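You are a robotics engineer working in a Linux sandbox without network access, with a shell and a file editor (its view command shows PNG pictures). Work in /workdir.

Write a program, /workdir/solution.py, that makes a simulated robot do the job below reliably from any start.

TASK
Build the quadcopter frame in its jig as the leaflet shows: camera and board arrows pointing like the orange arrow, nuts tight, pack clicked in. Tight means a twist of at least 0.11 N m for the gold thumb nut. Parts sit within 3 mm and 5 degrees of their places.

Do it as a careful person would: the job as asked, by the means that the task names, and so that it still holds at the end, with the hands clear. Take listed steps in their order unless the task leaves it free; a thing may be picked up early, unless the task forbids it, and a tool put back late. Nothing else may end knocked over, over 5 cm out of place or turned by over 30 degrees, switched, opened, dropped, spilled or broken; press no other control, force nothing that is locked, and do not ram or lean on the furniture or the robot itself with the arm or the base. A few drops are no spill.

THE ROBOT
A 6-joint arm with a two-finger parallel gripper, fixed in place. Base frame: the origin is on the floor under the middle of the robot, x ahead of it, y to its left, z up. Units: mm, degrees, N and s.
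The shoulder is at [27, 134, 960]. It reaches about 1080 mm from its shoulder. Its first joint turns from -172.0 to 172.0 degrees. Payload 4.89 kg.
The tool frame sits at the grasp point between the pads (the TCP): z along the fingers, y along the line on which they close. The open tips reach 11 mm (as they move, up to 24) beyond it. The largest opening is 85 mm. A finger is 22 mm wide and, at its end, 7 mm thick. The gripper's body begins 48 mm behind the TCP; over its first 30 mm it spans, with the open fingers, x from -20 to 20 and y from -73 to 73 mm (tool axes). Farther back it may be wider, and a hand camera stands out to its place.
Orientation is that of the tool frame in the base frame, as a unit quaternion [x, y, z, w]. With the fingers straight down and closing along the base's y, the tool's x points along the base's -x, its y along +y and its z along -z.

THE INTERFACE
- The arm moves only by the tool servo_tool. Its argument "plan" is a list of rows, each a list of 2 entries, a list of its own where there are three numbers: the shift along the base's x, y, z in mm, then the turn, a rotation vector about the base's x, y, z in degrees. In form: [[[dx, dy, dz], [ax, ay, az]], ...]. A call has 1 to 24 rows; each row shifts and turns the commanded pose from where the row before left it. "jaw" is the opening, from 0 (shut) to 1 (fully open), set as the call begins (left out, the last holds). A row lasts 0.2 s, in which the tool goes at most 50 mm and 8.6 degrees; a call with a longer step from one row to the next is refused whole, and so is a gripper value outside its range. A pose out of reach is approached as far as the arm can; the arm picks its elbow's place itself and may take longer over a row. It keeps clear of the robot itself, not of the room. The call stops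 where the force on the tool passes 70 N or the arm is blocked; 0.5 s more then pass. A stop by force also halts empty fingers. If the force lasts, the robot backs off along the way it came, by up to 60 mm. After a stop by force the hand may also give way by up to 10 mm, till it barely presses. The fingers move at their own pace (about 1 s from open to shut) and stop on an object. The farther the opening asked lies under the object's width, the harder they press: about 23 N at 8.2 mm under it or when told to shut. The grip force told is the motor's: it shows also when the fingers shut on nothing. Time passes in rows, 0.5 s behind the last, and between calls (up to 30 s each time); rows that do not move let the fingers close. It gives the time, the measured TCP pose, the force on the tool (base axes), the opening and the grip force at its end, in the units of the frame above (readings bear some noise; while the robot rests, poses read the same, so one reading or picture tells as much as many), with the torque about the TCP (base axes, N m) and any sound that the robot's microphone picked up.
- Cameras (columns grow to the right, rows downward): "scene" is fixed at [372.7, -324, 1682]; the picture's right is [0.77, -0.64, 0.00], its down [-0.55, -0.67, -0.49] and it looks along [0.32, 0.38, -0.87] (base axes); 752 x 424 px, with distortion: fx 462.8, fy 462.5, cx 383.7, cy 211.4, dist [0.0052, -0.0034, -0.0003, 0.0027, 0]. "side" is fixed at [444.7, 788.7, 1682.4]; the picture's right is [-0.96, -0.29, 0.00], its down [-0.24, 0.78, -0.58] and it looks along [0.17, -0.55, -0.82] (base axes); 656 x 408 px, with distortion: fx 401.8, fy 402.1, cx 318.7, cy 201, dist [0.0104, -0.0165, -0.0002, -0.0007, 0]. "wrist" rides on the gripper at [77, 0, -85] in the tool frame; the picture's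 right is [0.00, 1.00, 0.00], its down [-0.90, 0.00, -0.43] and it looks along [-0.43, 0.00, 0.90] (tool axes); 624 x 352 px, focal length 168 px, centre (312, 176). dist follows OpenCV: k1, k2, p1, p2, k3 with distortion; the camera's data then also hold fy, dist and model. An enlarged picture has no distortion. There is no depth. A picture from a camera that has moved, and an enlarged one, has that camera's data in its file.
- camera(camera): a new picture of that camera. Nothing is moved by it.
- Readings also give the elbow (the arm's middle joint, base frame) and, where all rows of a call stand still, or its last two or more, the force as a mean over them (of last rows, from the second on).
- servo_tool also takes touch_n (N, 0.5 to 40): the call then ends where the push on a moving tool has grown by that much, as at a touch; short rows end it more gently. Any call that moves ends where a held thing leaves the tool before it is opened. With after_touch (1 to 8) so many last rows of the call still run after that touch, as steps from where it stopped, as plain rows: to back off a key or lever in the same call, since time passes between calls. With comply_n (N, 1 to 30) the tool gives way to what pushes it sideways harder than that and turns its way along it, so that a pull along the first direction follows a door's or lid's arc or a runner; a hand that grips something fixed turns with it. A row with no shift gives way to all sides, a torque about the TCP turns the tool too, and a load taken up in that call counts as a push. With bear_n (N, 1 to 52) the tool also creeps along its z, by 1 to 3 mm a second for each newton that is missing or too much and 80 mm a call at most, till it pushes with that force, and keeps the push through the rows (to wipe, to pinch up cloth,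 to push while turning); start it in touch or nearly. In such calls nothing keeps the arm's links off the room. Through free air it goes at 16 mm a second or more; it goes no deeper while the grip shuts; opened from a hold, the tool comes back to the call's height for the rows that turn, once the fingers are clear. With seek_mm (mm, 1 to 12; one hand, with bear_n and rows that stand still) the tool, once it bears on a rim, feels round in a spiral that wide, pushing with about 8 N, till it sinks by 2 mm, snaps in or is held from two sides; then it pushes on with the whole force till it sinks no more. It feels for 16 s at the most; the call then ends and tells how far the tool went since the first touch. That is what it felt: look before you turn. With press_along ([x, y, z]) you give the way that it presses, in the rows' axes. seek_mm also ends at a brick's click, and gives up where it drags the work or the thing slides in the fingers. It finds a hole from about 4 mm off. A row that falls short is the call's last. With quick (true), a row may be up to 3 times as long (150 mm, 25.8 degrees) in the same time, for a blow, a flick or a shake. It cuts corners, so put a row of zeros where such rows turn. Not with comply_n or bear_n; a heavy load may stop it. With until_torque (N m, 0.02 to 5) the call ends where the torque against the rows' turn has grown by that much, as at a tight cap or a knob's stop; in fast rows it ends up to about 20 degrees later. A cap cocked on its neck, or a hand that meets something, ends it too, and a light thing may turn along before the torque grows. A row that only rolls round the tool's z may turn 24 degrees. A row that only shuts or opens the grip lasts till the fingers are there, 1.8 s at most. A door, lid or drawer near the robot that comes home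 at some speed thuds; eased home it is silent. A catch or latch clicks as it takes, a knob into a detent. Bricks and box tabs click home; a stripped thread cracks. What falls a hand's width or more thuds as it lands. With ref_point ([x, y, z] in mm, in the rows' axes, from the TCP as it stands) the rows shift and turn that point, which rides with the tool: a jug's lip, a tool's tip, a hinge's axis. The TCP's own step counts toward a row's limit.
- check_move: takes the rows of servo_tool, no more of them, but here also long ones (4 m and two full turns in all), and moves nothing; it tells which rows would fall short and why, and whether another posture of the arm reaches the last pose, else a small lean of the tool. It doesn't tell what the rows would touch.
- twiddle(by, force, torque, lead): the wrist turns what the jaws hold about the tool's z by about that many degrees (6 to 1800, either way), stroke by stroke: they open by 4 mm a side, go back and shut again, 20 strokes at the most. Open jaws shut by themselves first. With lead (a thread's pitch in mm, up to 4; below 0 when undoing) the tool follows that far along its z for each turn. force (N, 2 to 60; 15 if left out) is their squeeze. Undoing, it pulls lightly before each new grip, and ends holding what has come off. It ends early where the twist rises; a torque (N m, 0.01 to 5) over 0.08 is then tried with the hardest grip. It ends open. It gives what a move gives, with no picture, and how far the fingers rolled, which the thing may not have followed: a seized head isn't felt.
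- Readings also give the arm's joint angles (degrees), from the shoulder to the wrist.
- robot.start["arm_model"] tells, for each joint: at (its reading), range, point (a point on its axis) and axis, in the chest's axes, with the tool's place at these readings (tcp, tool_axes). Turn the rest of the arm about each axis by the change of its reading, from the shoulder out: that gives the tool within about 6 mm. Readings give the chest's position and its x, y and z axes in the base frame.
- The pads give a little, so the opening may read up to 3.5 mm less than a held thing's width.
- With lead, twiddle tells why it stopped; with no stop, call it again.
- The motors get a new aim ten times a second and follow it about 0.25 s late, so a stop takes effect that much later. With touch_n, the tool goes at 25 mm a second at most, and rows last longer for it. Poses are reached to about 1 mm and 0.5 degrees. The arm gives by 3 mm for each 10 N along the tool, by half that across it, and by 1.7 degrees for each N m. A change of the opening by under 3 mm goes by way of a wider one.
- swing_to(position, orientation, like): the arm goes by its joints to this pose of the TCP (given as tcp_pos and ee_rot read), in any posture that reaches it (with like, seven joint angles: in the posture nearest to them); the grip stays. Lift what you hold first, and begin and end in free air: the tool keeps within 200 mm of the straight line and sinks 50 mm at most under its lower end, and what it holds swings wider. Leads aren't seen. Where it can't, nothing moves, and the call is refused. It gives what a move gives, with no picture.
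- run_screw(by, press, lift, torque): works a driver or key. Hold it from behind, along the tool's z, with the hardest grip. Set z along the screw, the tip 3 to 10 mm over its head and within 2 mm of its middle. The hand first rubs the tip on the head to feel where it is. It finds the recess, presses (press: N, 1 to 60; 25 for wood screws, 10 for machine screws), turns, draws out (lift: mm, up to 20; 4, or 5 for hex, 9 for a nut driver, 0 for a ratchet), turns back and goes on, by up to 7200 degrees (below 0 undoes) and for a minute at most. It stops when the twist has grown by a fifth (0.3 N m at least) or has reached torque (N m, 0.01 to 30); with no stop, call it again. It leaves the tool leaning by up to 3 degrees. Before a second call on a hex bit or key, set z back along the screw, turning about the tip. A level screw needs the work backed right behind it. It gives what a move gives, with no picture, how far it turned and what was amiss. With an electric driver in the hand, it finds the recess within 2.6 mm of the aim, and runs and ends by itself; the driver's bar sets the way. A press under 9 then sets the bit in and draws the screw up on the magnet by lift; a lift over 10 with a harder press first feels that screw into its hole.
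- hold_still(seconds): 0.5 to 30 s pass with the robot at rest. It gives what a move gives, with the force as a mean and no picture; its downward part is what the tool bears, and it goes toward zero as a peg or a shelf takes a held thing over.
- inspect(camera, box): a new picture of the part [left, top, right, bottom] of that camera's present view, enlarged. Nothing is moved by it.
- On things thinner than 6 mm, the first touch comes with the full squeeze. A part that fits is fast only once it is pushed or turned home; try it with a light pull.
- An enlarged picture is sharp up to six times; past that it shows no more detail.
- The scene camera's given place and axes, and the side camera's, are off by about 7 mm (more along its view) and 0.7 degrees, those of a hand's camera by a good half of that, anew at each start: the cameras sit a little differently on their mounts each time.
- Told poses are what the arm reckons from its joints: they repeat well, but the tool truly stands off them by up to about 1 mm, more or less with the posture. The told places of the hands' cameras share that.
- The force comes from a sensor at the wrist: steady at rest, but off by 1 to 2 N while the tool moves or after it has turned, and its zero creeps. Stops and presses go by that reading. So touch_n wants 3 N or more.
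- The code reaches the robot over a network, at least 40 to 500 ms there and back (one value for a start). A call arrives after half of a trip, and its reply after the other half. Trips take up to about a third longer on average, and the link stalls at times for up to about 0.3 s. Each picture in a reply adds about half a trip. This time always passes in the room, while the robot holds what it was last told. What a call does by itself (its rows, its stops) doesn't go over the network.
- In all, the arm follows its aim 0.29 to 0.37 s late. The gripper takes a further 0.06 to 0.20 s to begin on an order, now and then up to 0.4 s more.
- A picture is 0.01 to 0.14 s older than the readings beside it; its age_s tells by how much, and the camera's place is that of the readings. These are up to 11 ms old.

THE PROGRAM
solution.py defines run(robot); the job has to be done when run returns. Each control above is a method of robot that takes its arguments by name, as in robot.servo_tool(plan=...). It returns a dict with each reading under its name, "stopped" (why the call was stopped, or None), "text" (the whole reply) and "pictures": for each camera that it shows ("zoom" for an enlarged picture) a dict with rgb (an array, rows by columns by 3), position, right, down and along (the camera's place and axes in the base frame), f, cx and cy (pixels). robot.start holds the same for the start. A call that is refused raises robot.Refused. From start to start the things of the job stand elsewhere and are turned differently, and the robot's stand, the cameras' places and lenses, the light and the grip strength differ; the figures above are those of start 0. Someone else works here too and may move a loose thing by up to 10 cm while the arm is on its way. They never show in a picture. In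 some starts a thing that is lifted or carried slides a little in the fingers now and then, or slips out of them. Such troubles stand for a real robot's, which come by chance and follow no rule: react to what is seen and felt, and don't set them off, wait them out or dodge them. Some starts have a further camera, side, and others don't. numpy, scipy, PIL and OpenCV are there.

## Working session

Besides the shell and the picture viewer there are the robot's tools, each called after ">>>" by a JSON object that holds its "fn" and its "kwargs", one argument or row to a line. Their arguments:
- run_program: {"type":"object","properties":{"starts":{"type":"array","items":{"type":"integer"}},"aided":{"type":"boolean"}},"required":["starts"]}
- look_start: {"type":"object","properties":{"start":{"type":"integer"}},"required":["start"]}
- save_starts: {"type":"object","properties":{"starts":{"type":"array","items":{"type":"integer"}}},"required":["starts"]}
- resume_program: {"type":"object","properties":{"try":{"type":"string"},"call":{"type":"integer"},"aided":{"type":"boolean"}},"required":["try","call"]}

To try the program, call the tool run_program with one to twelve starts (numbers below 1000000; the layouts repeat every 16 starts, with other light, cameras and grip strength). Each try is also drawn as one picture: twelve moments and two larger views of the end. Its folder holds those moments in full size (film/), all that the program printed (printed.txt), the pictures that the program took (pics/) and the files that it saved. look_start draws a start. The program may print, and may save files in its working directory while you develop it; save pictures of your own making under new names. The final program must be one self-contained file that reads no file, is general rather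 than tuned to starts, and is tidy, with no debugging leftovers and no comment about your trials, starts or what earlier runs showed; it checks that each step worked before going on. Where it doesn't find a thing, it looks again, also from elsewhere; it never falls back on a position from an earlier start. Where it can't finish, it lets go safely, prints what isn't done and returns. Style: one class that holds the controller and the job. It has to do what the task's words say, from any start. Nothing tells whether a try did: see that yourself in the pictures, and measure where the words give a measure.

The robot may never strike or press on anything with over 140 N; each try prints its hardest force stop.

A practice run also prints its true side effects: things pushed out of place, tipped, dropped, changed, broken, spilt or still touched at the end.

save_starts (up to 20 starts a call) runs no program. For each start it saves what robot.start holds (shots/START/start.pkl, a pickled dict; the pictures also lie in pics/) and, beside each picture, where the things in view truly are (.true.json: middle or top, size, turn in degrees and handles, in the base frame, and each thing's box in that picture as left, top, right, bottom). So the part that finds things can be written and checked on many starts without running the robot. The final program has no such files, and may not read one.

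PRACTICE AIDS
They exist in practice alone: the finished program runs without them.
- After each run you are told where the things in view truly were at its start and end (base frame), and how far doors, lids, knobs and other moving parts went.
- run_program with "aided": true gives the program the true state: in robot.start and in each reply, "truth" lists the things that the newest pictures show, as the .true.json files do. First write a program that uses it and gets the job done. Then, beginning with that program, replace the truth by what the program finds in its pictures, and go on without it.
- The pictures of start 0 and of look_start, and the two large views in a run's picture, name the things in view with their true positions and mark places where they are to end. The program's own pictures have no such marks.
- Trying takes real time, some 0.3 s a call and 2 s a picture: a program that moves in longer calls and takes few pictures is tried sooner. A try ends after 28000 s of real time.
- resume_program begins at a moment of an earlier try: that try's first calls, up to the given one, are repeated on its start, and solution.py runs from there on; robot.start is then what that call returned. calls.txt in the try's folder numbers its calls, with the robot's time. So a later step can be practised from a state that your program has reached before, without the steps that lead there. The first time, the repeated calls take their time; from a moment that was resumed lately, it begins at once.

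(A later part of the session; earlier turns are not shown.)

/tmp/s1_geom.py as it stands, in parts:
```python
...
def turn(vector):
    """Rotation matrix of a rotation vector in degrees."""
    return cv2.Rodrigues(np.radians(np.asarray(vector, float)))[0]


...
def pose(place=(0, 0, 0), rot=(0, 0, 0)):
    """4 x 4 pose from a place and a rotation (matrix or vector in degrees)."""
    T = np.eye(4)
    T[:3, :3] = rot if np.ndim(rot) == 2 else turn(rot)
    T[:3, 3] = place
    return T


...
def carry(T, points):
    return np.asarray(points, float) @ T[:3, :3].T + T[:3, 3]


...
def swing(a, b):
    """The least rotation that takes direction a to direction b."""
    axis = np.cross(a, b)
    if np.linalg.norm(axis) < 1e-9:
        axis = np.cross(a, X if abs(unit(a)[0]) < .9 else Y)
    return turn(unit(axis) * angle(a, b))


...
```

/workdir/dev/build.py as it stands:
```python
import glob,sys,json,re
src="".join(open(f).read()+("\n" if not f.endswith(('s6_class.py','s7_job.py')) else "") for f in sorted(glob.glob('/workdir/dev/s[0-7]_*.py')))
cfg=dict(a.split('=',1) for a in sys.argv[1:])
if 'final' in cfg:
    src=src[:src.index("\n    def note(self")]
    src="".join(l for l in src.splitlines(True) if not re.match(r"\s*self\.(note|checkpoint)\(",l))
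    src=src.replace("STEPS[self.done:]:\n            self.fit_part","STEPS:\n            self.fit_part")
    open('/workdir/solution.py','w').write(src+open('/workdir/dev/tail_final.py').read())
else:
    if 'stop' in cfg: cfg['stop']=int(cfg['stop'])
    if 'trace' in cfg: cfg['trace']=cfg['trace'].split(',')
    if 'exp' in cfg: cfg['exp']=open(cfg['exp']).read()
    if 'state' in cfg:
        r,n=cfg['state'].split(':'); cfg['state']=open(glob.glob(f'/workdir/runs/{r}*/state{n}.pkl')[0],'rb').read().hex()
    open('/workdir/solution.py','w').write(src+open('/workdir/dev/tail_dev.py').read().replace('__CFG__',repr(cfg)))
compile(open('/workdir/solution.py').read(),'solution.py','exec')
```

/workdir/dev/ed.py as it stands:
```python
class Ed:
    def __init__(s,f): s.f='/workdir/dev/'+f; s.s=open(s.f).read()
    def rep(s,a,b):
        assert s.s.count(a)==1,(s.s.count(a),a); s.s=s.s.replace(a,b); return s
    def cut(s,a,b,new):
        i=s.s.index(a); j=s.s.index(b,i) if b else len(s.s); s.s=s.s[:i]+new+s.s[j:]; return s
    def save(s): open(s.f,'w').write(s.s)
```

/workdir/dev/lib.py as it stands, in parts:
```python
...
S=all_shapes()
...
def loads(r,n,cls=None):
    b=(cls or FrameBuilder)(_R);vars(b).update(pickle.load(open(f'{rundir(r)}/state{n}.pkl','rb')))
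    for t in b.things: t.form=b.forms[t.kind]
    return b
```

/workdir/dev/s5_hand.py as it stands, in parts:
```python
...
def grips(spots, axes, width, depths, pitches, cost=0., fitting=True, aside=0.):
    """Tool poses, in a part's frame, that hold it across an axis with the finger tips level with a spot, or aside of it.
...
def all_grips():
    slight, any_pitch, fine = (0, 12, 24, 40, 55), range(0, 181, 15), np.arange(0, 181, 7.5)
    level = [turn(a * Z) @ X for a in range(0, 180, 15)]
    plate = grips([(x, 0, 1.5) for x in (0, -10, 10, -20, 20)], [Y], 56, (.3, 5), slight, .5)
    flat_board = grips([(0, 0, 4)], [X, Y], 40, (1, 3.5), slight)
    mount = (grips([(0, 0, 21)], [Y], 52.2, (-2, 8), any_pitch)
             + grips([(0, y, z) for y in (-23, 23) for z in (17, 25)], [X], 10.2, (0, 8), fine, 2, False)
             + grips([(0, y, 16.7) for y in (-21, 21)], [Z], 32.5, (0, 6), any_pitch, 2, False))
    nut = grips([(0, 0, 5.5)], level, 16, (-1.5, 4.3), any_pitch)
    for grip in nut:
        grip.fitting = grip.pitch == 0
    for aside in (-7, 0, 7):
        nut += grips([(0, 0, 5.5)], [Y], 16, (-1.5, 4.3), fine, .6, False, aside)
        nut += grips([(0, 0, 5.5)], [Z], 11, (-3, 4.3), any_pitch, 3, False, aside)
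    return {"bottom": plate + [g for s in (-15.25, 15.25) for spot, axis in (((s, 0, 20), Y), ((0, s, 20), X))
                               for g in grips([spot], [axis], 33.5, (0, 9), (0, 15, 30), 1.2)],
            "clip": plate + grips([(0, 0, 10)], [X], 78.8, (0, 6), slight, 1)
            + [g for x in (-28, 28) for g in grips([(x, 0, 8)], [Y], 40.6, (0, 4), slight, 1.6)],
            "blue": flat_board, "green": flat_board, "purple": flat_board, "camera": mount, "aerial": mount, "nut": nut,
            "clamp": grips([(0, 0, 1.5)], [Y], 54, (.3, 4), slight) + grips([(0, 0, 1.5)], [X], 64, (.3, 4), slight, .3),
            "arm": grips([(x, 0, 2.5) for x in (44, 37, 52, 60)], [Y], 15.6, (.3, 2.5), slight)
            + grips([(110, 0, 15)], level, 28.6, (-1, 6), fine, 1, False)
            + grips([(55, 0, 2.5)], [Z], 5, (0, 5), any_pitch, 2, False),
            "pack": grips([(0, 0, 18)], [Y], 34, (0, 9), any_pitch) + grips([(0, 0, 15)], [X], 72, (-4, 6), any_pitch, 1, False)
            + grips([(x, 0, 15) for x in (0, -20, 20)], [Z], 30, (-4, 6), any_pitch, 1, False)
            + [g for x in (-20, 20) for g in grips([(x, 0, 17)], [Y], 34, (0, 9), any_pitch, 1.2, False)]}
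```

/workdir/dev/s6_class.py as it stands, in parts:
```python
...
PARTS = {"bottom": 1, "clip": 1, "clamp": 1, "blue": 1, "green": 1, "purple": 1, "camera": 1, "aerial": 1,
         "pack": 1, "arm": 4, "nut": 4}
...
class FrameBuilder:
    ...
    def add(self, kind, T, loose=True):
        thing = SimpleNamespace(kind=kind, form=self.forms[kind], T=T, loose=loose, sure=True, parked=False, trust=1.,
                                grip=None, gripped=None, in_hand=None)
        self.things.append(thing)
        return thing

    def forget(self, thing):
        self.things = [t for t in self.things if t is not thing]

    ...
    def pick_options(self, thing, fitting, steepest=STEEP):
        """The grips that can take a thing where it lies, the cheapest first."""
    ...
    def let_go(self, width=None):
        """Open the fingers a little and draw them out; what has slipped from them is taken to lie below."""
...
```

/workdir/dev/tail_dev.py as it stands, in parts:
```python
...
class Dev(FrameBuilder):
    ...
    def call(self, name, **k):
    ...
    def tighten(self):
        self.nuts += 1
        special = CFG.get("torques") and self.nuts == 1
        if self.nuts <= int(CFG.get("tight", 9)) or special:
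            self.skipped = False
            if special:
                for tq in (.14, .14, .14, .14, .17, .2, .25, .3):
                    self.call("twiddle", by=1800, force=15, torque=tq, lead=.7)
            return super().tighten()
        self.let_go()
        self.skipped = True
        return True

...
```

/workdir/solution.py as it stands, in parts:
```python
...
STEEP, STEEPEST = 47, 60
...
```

```bash
cd /workdir/dev; nproc; (python tp.py "range(0,16,2)" > /tmp/tpa.txt 2>&1 &) ; python tp.py "range(1,16,2)" > /tmp/tpb.txt 2>&1; sleep 20; cat /tmp/tpa.txt /tmp/tpb.txt | cut -c1-420
```

```text
2
0 [nut] [aer/p30/l9/d6.7] bot/l17 arm arm arm/l12/d0.9 [arm/p15.0/l14] arm cla blu gre pur aer/l35 [cam/p22.5/l23] cam cli/l18 nut nut nut nut pac 8s
2 [arm] [nut] [arm] bot/d3.9 arm arm arm/l15 [arm/p52.5/l33/d4.1] arm cla blu gre pur aer/l33 cam cli/l12 nut nut nut nut/l20 pac 9s
4 [nut] [arm] [cli] bot arm arm/l13 [arm/p30.0/l29] arm [arm/p7.5/l15] arm cla blu gre pur aer/l32 cam cli nut nut nut [nut/p52.5/l41/d-0.4] nut pac 10s
6 bot arm arm [arm/p22.5/l22] arm [arm/p15.0/l15] arm cla blu gre pur aer/l33 cam cli/l10 nut nut [nut/p15.0/l15] nut [nut/p105/l15] [nut/p45/l45/d1.0] nut pac 10s
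8 [arm] [nut] bot/l9 arm arm arm/l21/d0.8 arm/p12/l9/d0.4 cla blu gre pur aer/l33 cam cli/l9 nut nut nut [nut/p15/l15/d2.1] nut pac 8s
10 [nut] [arm] bot arm arm [arm/p52.5/l41/d5.0] arm [arm/p15.0/l12] arm cla blu gre pur aer/l33 cam cli/l9 nut nut nut/l23/g4/d-0.7 [nut/p15/d3.2] nut pac 10s
12 [nut] bot/l23 arm arm/l14 [arm/p52.5/l40/d5.0] arm [arm] arm cla blu gre pur aer/l38 cam cli nut nut nut/g4 nut/l32/d3.4 [pac/p30/l22] pac 9s
14 bot arm arm/g4 [arm/p7.5] arm [arm] arm cla blu gre pur [aer/p60/l27] aer/l35 cam cli nut nut nut/l21 nut/l29 pac/p30/l22/d7.7 7s
1 [arm] bot arm arm arm/d1.5 arm/l29/g4 cla blu gre pur [aer/p75/l42/d0.2] aer/l35/d6.1 cam cli nut nut nut [nut/p15/l15/d3.2] nut pac 10s
3 [arm/p7.5/l11] [nut] [cam] [nut/p15.0/l10/d0.9] bot arm arm [arm/p52.5/l40/d5.0] arm [arm/p15.0/l15] arm cla blu gre pur [aer/p45.0/l52] aer/l35 cam cli/l29 nut nut [nut/p7.5] nut nut/l24 pac 14s
5 NOPARK(nut) [bot/p15] [nut] [cli/l11] [cam] bot arm arm [arm/p30.0/l23] arm [arm] arm cla blu gre pur aer/l33 cam cli nut nut nut nut/d-0.9 [pac/p15] pac 12s
7 [nut] [aer/p30/l11] [arm] bot/l24 arm [arm/p7.5/l11] arm arm/p12/l12/d0.4 [arm/p75] [arm/p60.0/l45/g4/d0.6] arm cla blu gre pur aer/l35 cam cli nut nut nut nut/l25/d2.8 pac 11s
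9 [arm] [aer/p30/l9/d6.7] bot arm arm arm/l13 [arm/p15.0/l11] arm cla blu gre pur aer/l35 cam/p30/l29 cli nut nut nut/d0.5 nut/d-0.1 pac 8s
11 bot arm/l9 arm arm/l9 [arm/p15.0/l9] arm cla blu gre/p12/l12 pur aer/p30/l10 cam cli nut nut nut [nut/p15.0/l15] nut [pac/p45/l45] pac 7s
13 [arm] [arm] [nut] bot arm arm arm arm cla blu gre pur aer/l36 cam cli nut nut nut/l28 [nut/p30/l30/d-0.4] nut pac/p30/l31/d1.6 8s
15 [nut] [cli/l19] [cam/d6.6] [arm/p7.5/l11] bot arm [arm/p30.0/l21] arm [arm] arm [arm] arm cla blu gre/p12/l12 pur aer/l33 cam cli nut nut [nut/p30/l30/d-0.4] nut [nut/p7.5] nut pac 12s
```

```bash
cd /workdir/dev; cat > /tmp/t2.py <<'E'
exec(open('/workdir/dev/lib.py').read())
b=loads('022_start239',311)
b.things=[t for t in b.things if not t.loose]
rng=np.random.default_rng(0)
for kind in PARTS:
  for ri,up in enumerate(S[kind].rests if kind in('nut','camera','aerial','arm','pack') else [Z]):
    line=[]
    for r in (980,1000,1020,1040,1060):
        ok=0;st=0
        for k in range(6):
            R=turn(rng.uniform(0,360)*Z)@swing(up,Z); a=np.radians(rng.choice([-24,26]))
            T=pose(rot=R);T[:3,3]=np.array([60+r*np.cos(a),r*np.sin(a),0])-R@S[kind].middle;T[2,3]+=b.floor-carry(T,S[kind].skin)[:,2].min()
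            th=b.add(kind,T); o=b.pick_options(th,False,STEEPEST); b.forget(th)
            ok+=bool(o)
        line.append(ok)
    print(kind,np.round(up,1),line,flush=True)
E
python /tmp/t2.py
```

```text
bottom [0. 0. 1.] [6, 6, 5, 3, 0]
clip [0. 0. 1.] [4, 3, 1, 3, 0]
clamp [0. 0. 1.] [0, 0, 0, 0, 0]
blue [0. 0. 1.] [0, 0, 0, 0, 0]
green [0. 0. 1.] [0, 0, 0, 0, 0]
purple [0. 0. 1.] [0, 0, 0, 0, 0]
camera [1. 0. 0.] [4, 6, 5, 4, 2]
camera [0. 1. 0.] [6, 6, 6, 5, 5]
camera [0. 0. 1.] [6, 6, 6, 3, 5]
camera [-1. -0. -0.] [6, 6, 6, 5, 2]
camera [-0. -0. -1.] [6, 6, 6, 4, 3]
camera [-0.5  0.   0.8] [6, 6, 6, 6, 1]
camera [-0.7  0.7  0. ] [5, 5, 5, 6, 2]
camera [-0.7 -0.7 -0.1] [6, 6, 5, 5, 5]
camera [-0.4 -0.  -0.9] [6, 4, 5, 6, 2]
camera [ 0.4 -0.  -0.9] [6, 6, 6, 4, 2]
aerial [-1. -0. -0.] [0, 2, 2, 0, 0]
aerial [ 0.6 -0.   0.8] [6, 6, 6, 4, 4]
aerial [ 0.6 -0.7  0.4] [6, 6, 6, 6, 5]
aerial [ 0.4 -0.9  0.1] [6, 6, 6, 6, 4]
aerial [ 0.3  0.9 -0. ] [6, 6, 6, 6, 2]
aerial [-0.3  0.  -0.9] [6, 6, 5, 3, 4]
pack [1. 0. 0.] [6, 6, 6, 6, 4]
pack [0. 1. 0.] [6, 6, 6, 5, 2]
pack [0. 0. 1.] [6, 6, 6, 4, 2]
pack [-1. -0. -0.] [6, 6, 6, 6, 1]
pack [-0. -1. -0.] [6, 6, 6, 2, 2]
pack [-0. -0. -1.] [6, 6, 6, 6, 1]
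arm [0. 0. 1.] [6, 6, 6, 4, 3]
arm [ 0.1 -0.9  0.4] [6, 6, 6, 6, 3]
arm [ 0.1  1.  -0.1] [4, 3, 5, 3, 3]
arm [ 0.1 -1.  -0.2] [2, 2, 5, 6, 2]
nut [0. 0. 1.] [3, 6, 6, 1, 0]
nut [-0. -0. -1.] [3, 6, 6, 3, 0]
nut [-1.   0.2  0. ] [5, 6, 6, 5, 2]
nut [ 0.6 -0.8  0. ] [6, 5, 6, 4, 0]
nut [0.6 0.8 0. ] [6, 6, 6, 3, 0]
nut [-1.  -0.2  0. ] [6, 6, 5, 6, 1]
nut [ 0.8 -0.6  0. ] [4, 6, 6, 4, 1]
nut [-0.2  1.   0. ] [4, 5, 6, 3, 1]
nut [-0.5 -0.9 -0. ] [5, 5, 6, 5, 0]
nut [ 0.9  0.3 -0. ] [5, 5, 6, 5, 2]
nut [-0.9 -0.5 -0. ] [6, 6, 6, 4, 0]
nut [ 1.  -0.2 -0. ] [6, 6, 6, 5, 1]
nut [-0.6  0.8 -0. ] [6, 6, 6, 4, 2]
nut [-0.2 -1.  -0. ] [6, 6, 6, 2, 1]
nut [-0.8  0.6 -0. ] [5, 6, 6, 4, 2]
nut [ 0.2 -1.  -0. ] [5, 6, 6, 4, 0]
nut [ 0.2  1.  -0. ] [5, 6, 6, 4, 2]
```

```bash
cd /workdir/dev; grep -h "examine <\(blue\|green\|purple\|clamp\).*False" ../runs/0{17,18,19,20,21,22}*/log.txt | cut -c1-150 | head; grep -n "" ../runs/022_start235/log.txt | sed -n 1,40p | cut -c1-260; python sm.py 022_start235
```

```text
1:  47   73.2 recognised <leaflet [1127.8  -15.4  870.2] yaw -92 tilt 0> <board tray [ 848.6 -293.4  753.1] yaw -90 tilt 0>
2:  47   73.2 recognised <arm tray [829.9 277.4 748.1] yaw -89 tilt 0> <plate tray [653.3  -8.1 749.1] yaw 90 tilt 0>
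3:  47   73.2 recognised <clamp [ 915.3 -205.6  759.7] yaw 90 tilt 0> <purple [ 835.5 -381.4  758.6] yaw -90 tilt 1> <camera [ 855.9 -269.7  762.3] yaw 174 tilt 0> <pack [1018.6 -360.5  754.9] yaw 29 tilt 4> <aerial [ 840.1 -465.9  749.7] yaw 137 tilt 36> <blu
4:  47   73.2 recognised <nut [993.8  33.8 745.3] yaw 130 tilt 3> <nut [ 792.9 -133.2  745.4] yaw -179 tilt 1> <nut [ 656.6 -261.3  745.2] yaw -77 tilt 3> <nut [ 749.5 -366.6  751.2] yaw 78 tilt 2> <arm [919.4 200.  765.5] yaw 125 tilt 1>? <arm [909.3 406.3 76
5:  51   98.2   best_fit <arm [919.4 200.  765.5] yaw 125 tilt 1> (<..>,<..>) 25 -> <fit 0.59 m0.59 seen1184 [[957.81 143.83 746.05] [ -0.   -0.3 124.5]]>
6:  51   98.2 examine <arm [919.4 200.  765.5] yaw 125 tilt 1> [[844.61  -1.4  871.21] [155.9  89.9   0.1]] -> True <arm [919.3 199.6 765.7] yaw 125 tilt 0>
7:  55  104.9   best_fit <bottom [657.1 177.7 768.7] yaw 176 tilt 1> (<..>,<..>) 25 -> <fit 0.63 m0.63 seen1649 [[657.21 177.59 745.56] [ -0.    0.2 175.8]]>
8:  55  104.9 examine <bottom [657.1 177.7 768.7] yaw 176 tilt 1> [[919.34 199.84 827.38] [155.9  89.9   0. ]] -> True <bottom [657.2 177.6 768.1] yaw 176 tilt 0>
9:  59  109.6   best_fit <arm [759.4 253.9 770.1] yaw -176 tilt 8> (<..>,<..>) 25 -> <fit 0.56 m0.56 seen1145 [[829.32 258.45 760.99] [  13.4   -0.7 -175.4]]>
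10:  59  109.6 examine <arm [759.4 253.9 770.1] yaw -176 tilt 8> [[657.06 177.67 830.62] [155.9  90.   -0. ]] -> True <arm [759.5 253.6 770. ] yaw -176 tilt 9>
11:  63  116.9   best_fit <arm [909.3 406.3 765.6] yaw 106 tilt 7> (<..>,<..>) 25 -> <fit 0.62 m0.62 seen1035 [[928.33 339.34 754.58] [ -4.7   6.1 106. ]]>
12:  63  116.9 examine <arm [909.3 406.3 765.6] yaw 106 tilt 7> [[759.46 253.76 832.12] [155.9  90.   -0. ]] -> True <arm [909.5 406.3 766.4] yaw 106 tilt 7>
13:  67  121.9   best_fit <arm [814.8 376.9 773.7] yaw -45 tilt 9> (<..>,<..>) 25 -> <fit 0.34 m0.34 seen1103 [[764.26 425.8  763.93] [ -2.2   8.1 -44.6]]>
14:  67  121.9 examine <arm [814.8 376.9 773.7] yaw -45 tilt 9> [[894.87 399.34 825.53] [153.6  88.6  23.3]] -> False <arm [814.8 376.9 773.7] yaw -45 tilt 9>
15:  67  121.9 recognised <arm [603.1 243.3 758. ] yaw -90 tilt 106>?
16:  71  133.8   best_fit <arm [603.1 243.3 758. ] yaw -90 tilt 106> (<..>,<..>) 25 -> <fit 0.23 m0.00 seen919 [[577.95 309.2  739.46] [-97.8  71.8 -70.3]]>
17:  71  133.8 examine <arm [603.1 243.3 758. ] yaw -90 tilt 106> [[814.8  376.73 835.68] [155.8  90.    0. ]] -> False <arm [603.1 243.3 758. ] yaw -90 tilt 106>
18:  71  133.8 recognised <arm [681.2 117.5 743.8] yaw 90 tilt 94>?
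19:  75  146.1   best_fit <arm [681.2 117.5 743.8] yaw 90 tilt 94> (<..>,<..>) 25 -> <fit 0.17 m0.00 seen640 [[698.24  52.53 714.68] [-71.3 -83.7  47. ]]>
20:  75  146.1 examine <arm [681.2 117.5 743.8] yaw 90 tilt 94> [[603.11 243.35 820.04] [155.8  90.1   0. ]] -> False <arm [681.2 117.5 743.8] yaw 90 tilt 94>
21:  75  146.1 recognised <arm [708.4 312.8 754. ] yaw -90 tilt 98>?
22:  79  157.6   best_fit <arm [708.4 312.8 754. ] yaw -90 tilt 98> (<..>,<..>) 25 -> <fit 0.21 m0.21 seen821 [[729.65 381.84 756.03] [ 69.9 -69.  -68.9]]>
23:  79  157.6 examine <arm [708.4 312.8 754. ] yaw -90 tilt 98> [[681.3  117.46 805.81] [-155.9  -89.9    0.1]] -> False <arm [708.4 312.8 754. ] yaw -90 tilt 98>
24:  84  170.7   best_fit <clip [790.7  22.9 764.9] yaw 125 tilt 1> (<..>,<..>) 25 -> <fit 0.65 m0.65 seen1907 [[790.62  22.97 757.76] [  0.9  -0.9 124.9]]>
25:  84  170.7 examine <clip [790.7  22.9 764.9] yaw 125 tilt 1> [[790.86  22.71 779.01] [-159.2   83.     1.8]] -> True <clip [790.7  22.8 764.8] yaw 125 tilt 1>
26:  84  170.7   plan_parking <clip [790.7  22.8 764.8] yaw 125 tilt 1> -> <plan w78.8 at[ 0.  0. 24.] pitch0 d6.0 gap7 c1.0>
27:  90  182.7     see_held -> <..> [[ 1.33  0.06 17.88] [126.6 126.7   1. ]]
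28:  90  182.7   pick <clip [790.7  22.8 764.8] yaw 125 tilt 1> <plan w78.8 at[ 0.  0. 24.] pitch0 d6.0 gap7 c1.0> -> True
29:  94  193.2   set_down [[663.29 383.88 740.2 ] [-0.1  0.  90.1]] -> None
30:  94  193.2 park <clip [790.7  22.8 764.8] yaw 125 tilt 1> -> None
31: 106  218.6 recognised <arm [681.4  64.1 748.9] yaw 89 tilt 54>?
32: 110  228.3   best_fit <arm [681.4  64.1 748.9] yaw 89 tilt 54> (<..>,<..>) 25 -> <fit 0.34 m0.34 seen656 [[744.32 104.83 757.75] [ 75.8 -74.2 -66.2]]>
33: 110  228.3 examine <arm [681.4  64.1 748.9] yaw 89 tilt 54> [[843.34  -3.73 866.07] [155.9  89.9  -0. ]] -> False <arm [681.4  64.1 748.9] yaw 89 tilt 54>
34: 110  228.3 recognised <arm [710.5 -70.4 730.4] yaw -90 tilt 127>?
35: 114  239.4   best_fit <arm [710.5 -70.4 730.4] yaw -90 tilt 127> (<..>,<..>) 25 -> <fit 0.12 m0.12 seen534 [[557.73 -57.99 750.79] [100.5  -2.2   2.7]]>
36: 114  239.4 examine <arm [710.5 -70.4 730.4] yaw -90 tilt 127> [[681.12  64.03 811.  ] [155.9  89.9  -0. ]] -> False <arm [710.5 -70.4 730.4] yaw -90 tilt 127>
37: 114  239.4 recognised <arm [837.1 155.2 756.3] yaw 1 tilt 53>?
38: 118  250.1   best_fit <arm [837.1 155.2 756.3] yaw 1 tilt 53> (<..>,<..>) 25 -> <fit 0.08 m0.00 seen811 [[767.81 140.06 737.01] [-42.7   1.6   2.8]]>
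39: 118  250.1 examine <arm [837.1 155.2 756.3] yaw 1 tilt 53> [[710.47 -70.35 815.31] [155.9  90.    0. ]] -> False <arm [837.1 155.2 756.3] yaw 1 tilt 53>
40: 118  250.1 recognised <arm [ 811.4 -164.6  755.1] yaw -178 tilt 53>?
== 022_start235
EXFAIL(arm)@67 EXFAIL(arm)@71 EXFAIL(arm)@75 EXFAIL(arm)@79 park(cli) EXFAIL(arm)@110 EXFAIL(arm)@114 EXFAIL(arm)@118 EXFAIL(arm)@122 i0.1 bottom| i-0.3 arm| i1.3 arm| park(arm) i0.2 arm| i-0.3 arm| i0.3 clamp| i0.4 blue| i0.4 green| i0.3 purple| i-0.2 aerial| i-0.2 camera| i-0.0 clip| i3.7 nut| i3.9 nut| i4.0 nut| park(nut) i4.3 nut| park(pac) [snap]@542 i-0.0 pack|
```

```bash
cd /workdir/dev; cat s3_see.py s4_find.py; cat sv.py; python sv.py 022_start235 "[65,67]"
```

```text
# ---------------------------------------------------------------- fitting shapes to pictures

STEPS_PER_SLOPE = 20000


def make_view(rgb, camera, f, cx, cy, blockers=None):
    """A picture with the pose of its camera and the solids that stand before it."""
    return SimpleNamespace(rgb=rgb, camera=camera, f=f, c=np.array([cx, cy], float), slopes={}, tints={},
                           size=np.array(rgb.shape[1::-1]), blockers=blockers, fresh=np.ones(rgb.shape[:2], np.float32))


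def project(view, points):
    p = (points - view.camera[:3, 3]) @ view.camera[:3, :3]
    return view.c + view.f * p[..., :2] / np.maximum(p[..., 2:], 1.)


def rays(view, pixels):
    p = (np.asarray(pixels, float) - view.c) / view.f
    return unit(np.concatenate([p, np.ones(p.shape[:-1] + (1,))], -1) @ view.camera[:3, :3].T)


def on_level(view, pixels, z):
    """Where the rays through some pixels meet the height z."""
    d = rays(view, pixels)
    return view.camera[:3, 3] + d * (z - view.camera[2, 3]) / np.minimum(d[..., 2:], -1e-3)


def slopes(view, level):
    """Colour gradients of a picture, on a scale that evens out light and dark; level 2 halves it, and so on."""
    if level not in view.slopes:
        image = np.log(view.rgb.astype(np.float32) + 30)
        if level > 1:
            image = cv2.resize(image, None, fx=1 / level, fy=1 / level, interpolation=cv2.INTER_AREA)
        image = cv2.GaussianBlur(image, (0, 0), .8 if level == 1 else .6)
        view.slopes[level] = [cv2.Sobel(image, cv2.CV_32F, k, 1 - k, scale=STEPS_PER_SLOPE / 8).astype(np.int16) for k in (1, 0)]
    return view.slopes[level]


def hidden(points, eye, solids, skin=.25):
    """Which points have one of the solids, less its outermost skin, between them and the eye."""
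    result = np.zeros(len(points), bool)
    if solids is None or not len(solids) or not len(points):
        return result
    planes = solids.reshape(-1, 4).astype(np.float32)
    at_eye = (planes[:, :3] @ eye + planes[:, 3] + skin).astype(np.float32)[:, None]
    at_point = planes[:, :3] @ points.T.astype(np.float32) + planes[:, 3:] + np.float32(skin)
    cross = at_point / (at_point - at_eye + np.float32(1e-9))
    size = (len(solids), FACES, len(points))
    enter = np.where(at_point > 0, np.where(at_eye > 0, np.float32(2), cross), np.float32(0)).reshape(size).max(1)
    leave = np.where((at_point <= 0) & (at_eye > 0), cross, np.float32(1)).reshape(size).min(1)
    return (enter < leave).any(0)


def contour(rows, eye):
    """The point of each edge that shows as a line from the eye, and how much that line counts."""
    at, tangent, n1, n2, radius, weight, side = (rows[:, :3], rows[:, 3:6], rows[:, 6:9], rows[:, 9:12],
                                                 rows[:, 12], rows[:, 13], rows[:, 14])
    sight = unit(eye - at)
    front1, front2 = (n1 * sight).sum(1) > .02, (n2 * sight).sum(1) > .02
    across = np.cross(tangent, sight)
    foreshortened = np.linalg.norm(across, axis=1)
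    across = unit(across)
    outward = np.where(side != 0, side, np.sign((across * (n1 + n2)).sum(1)))
    crease = front1 & front2
    offset = np.where(crease[:, None], unit(n1 + n2), across * outward[:, None])
    weight = weight * foreshortened * (front1 | front2 | (side != 0)) * np.where(crease & (radius > .3), .3, 1)
    return at + radius[:, None] * offset, weight


def outline_in(view, form, T, others=None, every=1):
    """The edge points of a shape at pose T that a view can show: rows, points, pixels, normals, weights."""
    rows = np.arange(0, len(form.edges), every)
    eye = view.camera[:3, 3]
    own_eye = carry(inv(T), eye)
    own, weight = contour(form.edges[rows], own_eye)
    points = carry(T, own)
    pixels = project(view, points)
    keep = (weight > 0) & (pixels > 3).all(1) & (pixels < view.size - 3).all(1)
    keep[keep] = ~hidden(own[keep], own_eye, form.solids)
    for solids in (view.blockers, others):
        keep[keep] = ~hidden(points[keep], eye, solids, -.3 if solids is view.blockers else .4)
    rows, points, pixels = rows[keep], points[keep], pixels[keep]
    along = unit(project(view, points + .1 * form.edges[rows, 3:6] @ T[:3, :3].T) - pixels)
    return rows, points, pixels, np.c_[-along[:, 1], along[:, 0]], weight[keep] * every


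def edge_evidence(view, pixels, normals, level, reach):
    """Up to four image edges that cross each normal: their offsets in pixels and their strengths, 0 to 1."""
    steps = np.arange(-reach - 1, reach + 2, dtype=np.float32)
    where = (pixels[:, None] / level - .5 + steps[:, None] * normals[:, None]).astype(np.float32)
    gx, gy = (cv2.remap(g, where, None, cv2.INTER_LINEAR) / np.float32(STEPS_PER_SLOPE) for g in slopes(view, level))
    nx, ny = (normals[:, k, None, None].astype(np.float32) for k in (0, 1))
    across, along = ((gx * nx + gy * ny) ** 2).sum(2), ((gy * nx - gx * ny) ** 2).sum(2)
    size = np.sqrt(across)
    before, here, after = size[:, :-2], size[:, 1:-1], size[:, 2:]
    strength = (across / (across + 4 * along + .028 ** 2))[:, 1:-1] * ((here >= before) & (here > after))
    strength *= cv2.remap(view.fresh, (where[:, 1:-1] + .5) * level - .5, None, cv2.INTER_NEAREST)
    offset = steps[1:-1] + np.clip(.5 * (after - before) / (2 * here - before - after + 1e-9), -.5, .5)
    best = np.argsort(-strength * (1 + .1 * np.minimum(here, 1)), axis=1)[:, :4]
    return np.take_along_axis(offset, best, 1) * level, np.take_along_axis(strength, best, 1)


def pull(view, points, normals):
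    """How far each point's image goes along its normal, in pixels, per mm that the point moves."""
    R = view.camera[:3, :3]
    p = (points - view.camera[:3, 3]) @ R
    return np.c_[normals, -(normals * p[:, :2]).sum(1) / p[:, 2]] @ R.T * (view.f / p[:, 2:])


def measure(view, form, T, span, others=None, every=1):
    """Edge candidates within span mm of a shape's outline, in mm, and how a move of the shape shifts that outline."""
    centre = carry(T, form.middle)
    depth = (centre - view.camera[:3, 3]) @ view.camera[:3, 2]
    if depth < 20:
        return None
    rows, points, pixels, normals, weight = outline_in(view, form, T, others, every)
    if len(rows) < 6:
        return None
    scale = view.f / depth
    level = 1 if span * scale < 11 else 2 if span * scale < 24 else 4
    offset, strength = edge_evidence(view, pixels, normals, level, max(3, int(span * scale / level)))
    g = pull(view, points, normals) / scale
    return SimpleNamespace(offset=offset / scale, strength=strength, weight=weight, grain=np.full(len(rows), level / scale),
                           J=np.c_[g, np.radians(np.cross(points - centre, g))], rows=rows, points=points)


def joined(items):
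    return SimpleNamespace(**{k: np.concatenate([getattr(m, k) for m in items]) for k in vars(items[0])})


def matches(m, shift, blur):
    """For each outline point, once shifted: the offset of its likeliest image edge and that edge's merit."""
    merit = m.strength * np.exp(-.5 * (m.offset - shift[:, None]) ** 2 / (blur ** 2 + (.8 * m.grain[:, None]) ** 2))
    pick = np.arange(len(shift)), merit.argmax(1)
    return m.offset[pick], merit[pick]


def settle(m, J, blurs, stiffness, rest):
    """Robust least squares for the step that lays the outline on image edges, with a spring towards rest."""
    step = np.zeros(J.shape[1])
    for blur in blurs:
        offset, merit = matches(m, J @ step, blur)
        w = m.weight * merit / (blur ** 2 + (.8 * m.grain) ** 2) / 20
        H = J.T @ (J * w[:, None]) + stiffness
        step = np.linalg.solve(H, J.T @ (w * offset) + stiffness @ rest)
    return step, H


def fit(form, T, views, span=4., slack=(10, 10, 10, 15, 15, 15), others=None, finest=.6, axes=np.eye(3)):
    """Refine the pose of a shape. slack tells how well it is known along and about the axes (mm, degrees)."""
    first, both = T, np.kron(np.eye(2), axes)
    stiffness = both @ np.diag(1 / np.square(slack, dtype=float)) @ both.T
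    while True:
        last = span <= finest
        found = [measure(v, form, T, max(span, .6), others, 2 if span > 2 else 1) for v in views]
        found = [m for m in found if m]
        if not found:
            return SimpleNamespace(T=T, score=0., seen=0., doubt=99.)
        m, centre = joined(found), carry(T, form.middle)
        rest = np.r_[carry(first, form.middle) - centre, turn_of(first @ inv(T))]
        step, H = settle(m, m.J, span * np.array([.5, .5, .4, .33, .27, .22]) * (.5 if last else 1), stiffness, rest)
        T = nudged(T, step, centre)
        if last:
            merit = matches(m, m.J @ step, .15)[1]
            lengthwise = abs(form.edges[m.rows, 3]) > .8
            shares = [(merit[k] @ m.weight[k] + .3) / (m.weight[k].sum() + 1) for k in (lengthwise, ~lengthwise)]
            return SimpleNamespace(T=T, score=float(np.sqrt(np.prod(shares))), seen=float(m.weight.sum()),
                                   doubt=float(np.sqrt(np.trace(np.linalg.inv(H)[:3, :3]))))
        span *= .6


def sunk(form, T, views):
    """How strongly some views speak for (above 0) or against the countersinks being on the underside at pose T."""
    facing = [v for v in views if unit(v.camera[:3, 3] - T[:3, 3]) @ T[:3, 2] < -.3]
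    found = [m for m in (measure(v, form.underside, T, 1) for v in facing) if m]
    return sum((matches(m, 0 * m.weight, .1)[1] - .28) @ m.weight for m in found)

# ---------------------------------------------------------------- finding things anywhere
# Pictures are swept through a grid of cells over the table. Each cell gathers how well the views
# show an edge of each direction, and each colour, there; a shape is then slid over that grid.

CELL, BINS, LAYERS = 3., 8, 24

# Hue and its tolerance in degrees, and the least saturation.
COLOURS = {"red": (4, 14, .45), "orange": (22, 11, .45), "yellow": (45, 12, .3), "green": (150, 40, .25),
           "blue": (218, 16, .55), "navy": (226, 20, .3), "purple": (272, 22, .3)}
TINTS = list(COLOURS) + ["dark", "copper"]


def tints(rgb):
    """How much each pixel is of each tint, 0 to 1."""
    hue, saturation, value = cv2.split(cv2.cvtColor(rgb.astype(np.float32) + 1, cv2.COLOR_RGB2HSV))
    maps = [np.clip(1.5 - abs(wrap(hue - h)) / dh, 0, 1) * np.clip((saturation - s) / .1 + .5, 0, 1)
            for h, dh, s in COLOURS.values()]
    glare = np.clip(1.5 - abs(hue - 57) / 7, 0, 1) * np.clip((saturation - .12) / .1, 0, 1) * (value > 215)
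    maps[TINTS.index("yellow")] = np.maximum(maps[TINTS.index("yellow")], glare)
    dark = np.clip((.8 - value / np.percentile(value[::4, ::4], 60)) / .2, 0, 1) * np.clip((.55 - saturation) / .1, 0, 1)
    copper = np.clip(1.5 - abs(wrap(hue - 20)) / 18, 0, 1) * np.clip((saturation - .25) / .15, 0, 1)
    return maps + [cv2.dilate(m.astype(np.float32), np.ones((n, n))) for m, n in ((dark, 3), (copper, 5))]


def edge_maps(rgb, fresh):
    """How clearly an edge of each direction runs near each pixel, less what mere texture would give."""
    image = cv2.GaussianBlur(np.log(rgb.astype(np.float32) + 30), (0, 0), .7)
    gx, gy = (cv2.Sobel(image, cv2.CV_32F, k, 1 - k, scale=1 / 8) for k in (1, 0))
    xx, xy, yy = (cv2.GaussianBlur((a * b).sum(2), (0, 0), .7) for a, b in ((gx, gx), (gx, gy), (gy, gy)))
    power = xx + yy + .025 ** 2
    near = cv2.getStructuringElement(cv2.MORPH_ELLIPSE, (5, 5))
    maps = [cv2.dilate(np.maximum(((xx - yy) * math.cos(a) + 2 * xy * math.sin(a)) / power, 0) ** 3 * fresh, near)
            for a in np.arange(BINS) * 2 * math.pi / BINS]
    texture = .5 * sum(maps) / BINS
    return [np.maximum(m - texture, 0) for m in maps]


def sweep(views, low, high, floor):
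    """The grid of evidence between two corners: layers of height, channels, rows, columns."""
    low, high = np.asarray(low[:2], float), np.asarray(high[:2], float)
    size = tuple(int(n) for n in (high - low) / CELL + 1)
    total = np.zeros((LAYERS, size[1], size[0], BINS + len(TINTS) + 1), np.uint16)
    for view in views:
        eye = view.camera[:3, 3]
        ground = on_level(view, np.array(corners(.5, .5)) * view.size + view.size / 2, floor)[:, :2]
        a, b = np.maximum(ground.min(0), low - 60), np.minimum(ground.max(0), high + 60)
        if (b - a < 20).any():
            continue
        xs, ys = np.meshgrid(np.arange(a[0], b[0]), np.arange(a[1], b[1]))
        pixels = project(view, np.dstack([xs, ys, 0 * xs + floor])).astype(np.float32)
        blur = max(.3, .4 * view.f / (eye[2] - floor))
        flat = cv2.remap(cv2.GaussianBlur(view.rgb, (0, 0), blur), pixels - .5, None, cv2.INTER_LINEAR,
                         borderMode=cv2.BORDER_REFLECT)
        inside = ((pixels > 3) & (pixels < view.size - 3)).all(2).astype(np.float32)
        fresh = cv2.remap(view.fresh, pixels - .5, None, cv2.INTER_NEAREST)
        maps = edge_maps(flat, fresh) + [m * fresh for m in tints(flat)] + [1]
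        stack = np.dstack([cv2.convertScaleAbs(cv2.blur(m * inside, (3, 3)), alpha=255) for m in maps])
        for layer in range(LAYERS):
            k = (eye[2] - floor) / (eye[2] - floor - layer * CELL)
            to_flat = np.c_[np.eye(2) * k * CELL, eye[:2] + k * (low - eye[:2]) - a]
            total[layer] += cv2.warpAffine(stack, to_flat, size, flags=cv2.INTER_NEAREST | cv2.WARP_INVERSE_MAP)
    cells = np.empty((LAYERS, total.shape[3] - 1, size[1], size[0]), np.uint8)
    for layer, sums in zip(cells, total):
        layer[:] = (sums[..., :-1] / (sums[..., -1:] / np.float32(255) + .1)).transpose(2, 0, 1)
    return SimpleNamespace(cells=cells, corner=np.r_[low, floor])


def stencil(form, R, count=56):
    """Some edge points of a shape that is turned by R and seen from above, and their tangents."""
    T = pose(-R @ form.middle, R)
    T[2, 3] = -(form.skin @ R[2]).min()
    above = make_view(np.zeros((2000, 2000, 0)), pose((0, -300 * (form.reach > 250), 1500), (180, 0, 0)), 1500, 1000, 1000)
    rows, points, _, _, weight = outline_in(above, form, T)
    weight = weight * (points[:, 2] < (LAYERS - 1) * CELL)
    pick = np.searchsorted(weight.cumsum(), (np.arange(count) + .5) / count * weight.sum())
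    return T, points[pick], form.edges[rows[pick], 3:6] @ R.T


def slide(grid, form, how, count):
    """The likeliest poses of a shape in a grid, among the ways in which it may lie."""
    layers, _, height, width = grid.cells.shape
    margin = int(form.reach / CELL + 2) * (width + 1)
    flat = np.zeros((layers, BINS + 1, height * width + 2 * margin), np.uint16)
    for k, channel in enumerate([*range(BINS), BINS + TINTS.index(how.tint)]):
        flat[:, k, margin:-margin] = grid.cells[:, channel].reshape(layers, -1)
    best, which, poses = np.zeros(height * width, np.uint16), np.zeros(height * width, np.int32), []
    for lean in how.leans:
        T, points, tangents = stencil(form, turn(lean))
        points = np.r_[points, carry(T, how.spots)]
        for yaw in np.linspace(0, form.period, int(form.period * form.reach / 320) + 4, endpoint=False):
            R = turn(yaw * Z)
            t = tangents @ R.T
            bins = np.round((np.arctan2(t[:, 1], t[:, 0]) / math.pi + .5) * BINS).astype(int) % BINS
            channel = list(bins) + [BINS] * len(how.spots)
            for lift in how.lifts:
                cell = np.round((points @ R.T + lift * Z) / CELL).astype(int)
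                score = np.zeros_like(best)
                for c, z, at in zip(channel, cell[:, 2].clip(0, layers - 1), margin + cell[:, 1] * width + cell[:, 0]):
                    score += flat[z, c, at:at + len(score)]
                np.putmask(which, score > best, len(poses))
                np.maximum(best, score, out=best)
                poses.append(pose(lift * Z, R) @ T)
    best, found = best.reshape(height, width).astype(float), []
    for _ in range(count):
        y, x = np.unravel_index(best.argmax(), best.shape)
        found.append(shifted(poses[which[y * width + x]], grid.corner + (x * CELL, y * CELL, 0)))
        for r, share in ((2, 0), (int(form.reach * .6 / CELL) + 2, .93)):
            best[max(y - r, 0):y + r + 1, max(x - r, 0):x + r + 1] *= share
    return found


def samples(views, tint, points, pixels=None):
    """How much some points, or else some pixels, are of a tint in each of the views that hold them."""
    found = []
    for view in views:
        if tint not in view.tints:
            view.tints.update(zip(TINTS, ((255 * m).astype(np.uint8) for m in tints(view.rgb))))
        where = project(view, points) if pixels is None else pixels
        x, y = where[((where > 0) & (where < view.size)).all(1)].astype(int).T
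        found += list(view.tints[tint][y, x] / 255)
    return found


def tinted(form, how, T, views):
    """How well a shape at pose T stands out by its tint, 0 to 1: its spots show it and its surroundings don't."""
    inner, outer = samples(views, how.tint, carry(T, how.spots)), []
    for view in views:
        skin = project(view, carry(T, form.skin))
        rim = cv2.convexHull(skin.astype(np.float32))[:, 0]
        scale = view.f / np.linalg.norm(carry(T, form.middle) - view.camera[:3, 3])
        outer += samples([view], how.tint, None, np.vstack([rim + unit(rim - skin.mean(0)) * out * scale for out in (6, 14)]))
    if not inner or not outer:
        return 1.
    return min(1, np.mean(inner) / .5) * min(1, 1.25 - 1.25 * np.mean(outer) * (how.tint not in ("navy", "dark")))


def claim(views, form, T, whole=False):
    """Mark the outline of a known thing in some views, or the whole of it, so that it counts less for others."""
    for view in views:
        if whole:
            cv2.fillConvexPoly(view.fresh, cv2.convexHull(project(view, carry(T, form.skin)).astype(np.int32)), .2)
            continue
        _, _, pixels, normals, _ = outline_in(view, form, T)
        along = normals[:, ::-1] * (4, -4)
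        cv2.polylines(view.fresh, np.stack([pixels - along, pixels + along], 1).astype(np.int32), False, .2, 4)


def in_sight(view, form, T):
    """The share of a shape at pose T that lies within a view."""
    pixels = project(view, carry(T, form.skin[::7]))
    return ((pixels > 0) & (pixels < view.size)).all(1).mean()


def nearest_views(views, form, T, count=4):
    """The views that hold most of a shape."""
    def worth(view):
        return in_sight(view, form, T) * view.f / np.linalg.norm(carry(T, form.middle) - view.camera[:3, 3])
    return [v for v in sorted(views, key=worth, reverse=True)[:count] if worth(v) > 0]


def search(grid, form, views, tries, others=None, toppled=False):
    """Fits of a shape at its likeliest places in a grid, the best first, each with its merit."""
    fits = []
    for how, T in [(how, T) for how in form.ways + [form.toppled][:int(toppled)] for T in slide(grid, form, how, tries)]:
        near = nearest_views(views, form, T)
        found = fit(form, T, near, 6, form.slack, others, 1.5)
        if found.score > .25:
            found = max(found, fit(form, found.T, near, 4, form.slack, others, 1.5), key=lambda f: f.score)
        found.merit = found.score * tinted(form, how, found.T, near) * min(1, found.seen / form.reach / 4)
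        fits.append(found)
    return sorted(fits, key=lambda f: -f.merit)

exec(open('/workdir/dev/lib.py').read())
r=sys.argv[1];N=eval(sys.argv[2]) if len(sys.argv)>2 else vnums(r)[-4:]
print(vnums(r)[-30:])
ims=[]
for n in N:
    v=loadv(r,n);im=showv(v) if len(sys.argv)<4 else v.rgb.copy();cv2.putText(im,str(n),(5,20),0,.7,(255,0,255),2);ims.append(im)
tile(ims,'/tmp/a.png',1300)
[441, 443, 445, 451, 453, 455, 459, 461, 463, 469, 471, 475, 477, 479, 485, 491, 493, 499, 501, 503, 507, 510, 512, 520, 529, 531, 537, 539, 541, 546]
```

View /tmp/a.png

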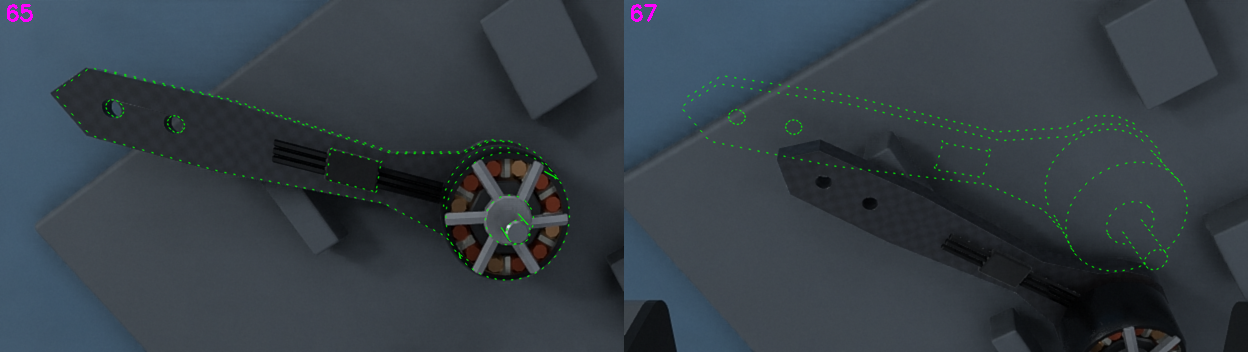

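```bash
cd /workdir/dev; python - <<'E'
from ed import Ed
e=Ed('s5_hand.py')
e.rep('''    plate = grips([(x, 0, 1.5) for x in (0, -10, 10, -20, 20)], [Y], 56, (.3, 5), slight, .5)
    flat_board = grips([(0, 0, 4)], [X, Y], 40, (1, 3.5), slight)
''','''
    def edgewise(z, axes, width):
        """Grips with the lower corners of leaning fingers, for flat things that lie far out."""
        return [g for aside in (-10, 10) for g in grips([(0, 0, z)], axes, width, (0, 3), (18, 26, 34, 42, 50), 3, False, aside)]

    plate = grips([(x, 0, 1.5) for x in (0, -10, 10, -20, 20)], [Y], 56, (.3, 5), slight, .5) + edgewise(1.5, [Y], 56)
    flat_board = grips([(0, 0, 4)], [X, Y], 40, (1, 3.5), slight) + edgewise(4, [X, Y], 40)
''')
e.rep('''"clamp": grips([(0, 0, 1.5)], [Y], 54, (.3, 4), slight) + grips([(0, 0, 1.5)], [X], 64, (.3, 4), slight, .3),
''','''"clamp": grips([(0, 0, 1.5)], [Y], 54, (.3, 4), slight) + grips([(0, 0, 1.5)], [X], 64, (.3, 4), slight, .3)
            + edgewise(1.5, [Y], 54) + edgewise(1.5, [X], 64),
''')
e.save()
e=Ed('tail_dev.py')
e.rep('''                for tq in (.14, .14, .14, .14, .17, .2, .25, .3):
                    self.call("twiddle", by=1800, force=15, torque=tq, lead=.7)
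''','''                for _ in range(5):
                    if "rose to" in self.call("twiddle", by=1800, force=15, torque=.11, lead=.7)["text"]: break
                for tq in (.11, .14, .18, .22, .27, .33, .4):
                    self.call("twiddle", by=150, force=15, torque=tq, lead=.7)
                self.let_go()
                return True
''')
e.save()
E
sed -n '/^def board/,/^def /p' s2_shape.py | head -40; sed -i 's/for kind in PARTS:/for kind in ("bottom","clip","clamp","blue"):/; s/rng.choice(\[-24,26\])/rng.choice([-33,30])/' /tmp/t2.py; python /tmp/t2.py; python build.py tight=0 torques=1
```

```text
def board(tint, *chips):
    pieces = [slab(quartered([(20, 16), (18.83, 18.83), (16, 20)]), 3.2, 4.8, [quartered([(20, 16), (16, 20)])]),
              mark(arrow(-2.8, 5.9, 16.1, 2.6, 7.1), 4.8, weight=2.5, step=1.5)]
    for x, y in STUDS:
        pieces += [rod(3.8, 0, 7.6, x, y, (.3, .6), .8), mark(ring(1.77, x, y, 12), 8, weight=1.5)]
    return shape(pieces + [block(xs, ys, (4.8, 6.1), 0, .5, foot=.5) for xs, ys in chips],
                 way(tint, lattice((-8, -4, 8, 14), (-8.5, 8.5), (4.8,)), FLAT, (0, 6, 15)))


def mount_frame():
bottom [0. 0. 1.] [6, 6, 4, 4, 0]
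clip [0. 0. 1.] [5, 5, 6, 2, 0]
clamp [0. 0. 1.] [3, 4, 6, 2, 0]
blue [0. 0. 1.] [5, 6, 6, 5, 0]
```

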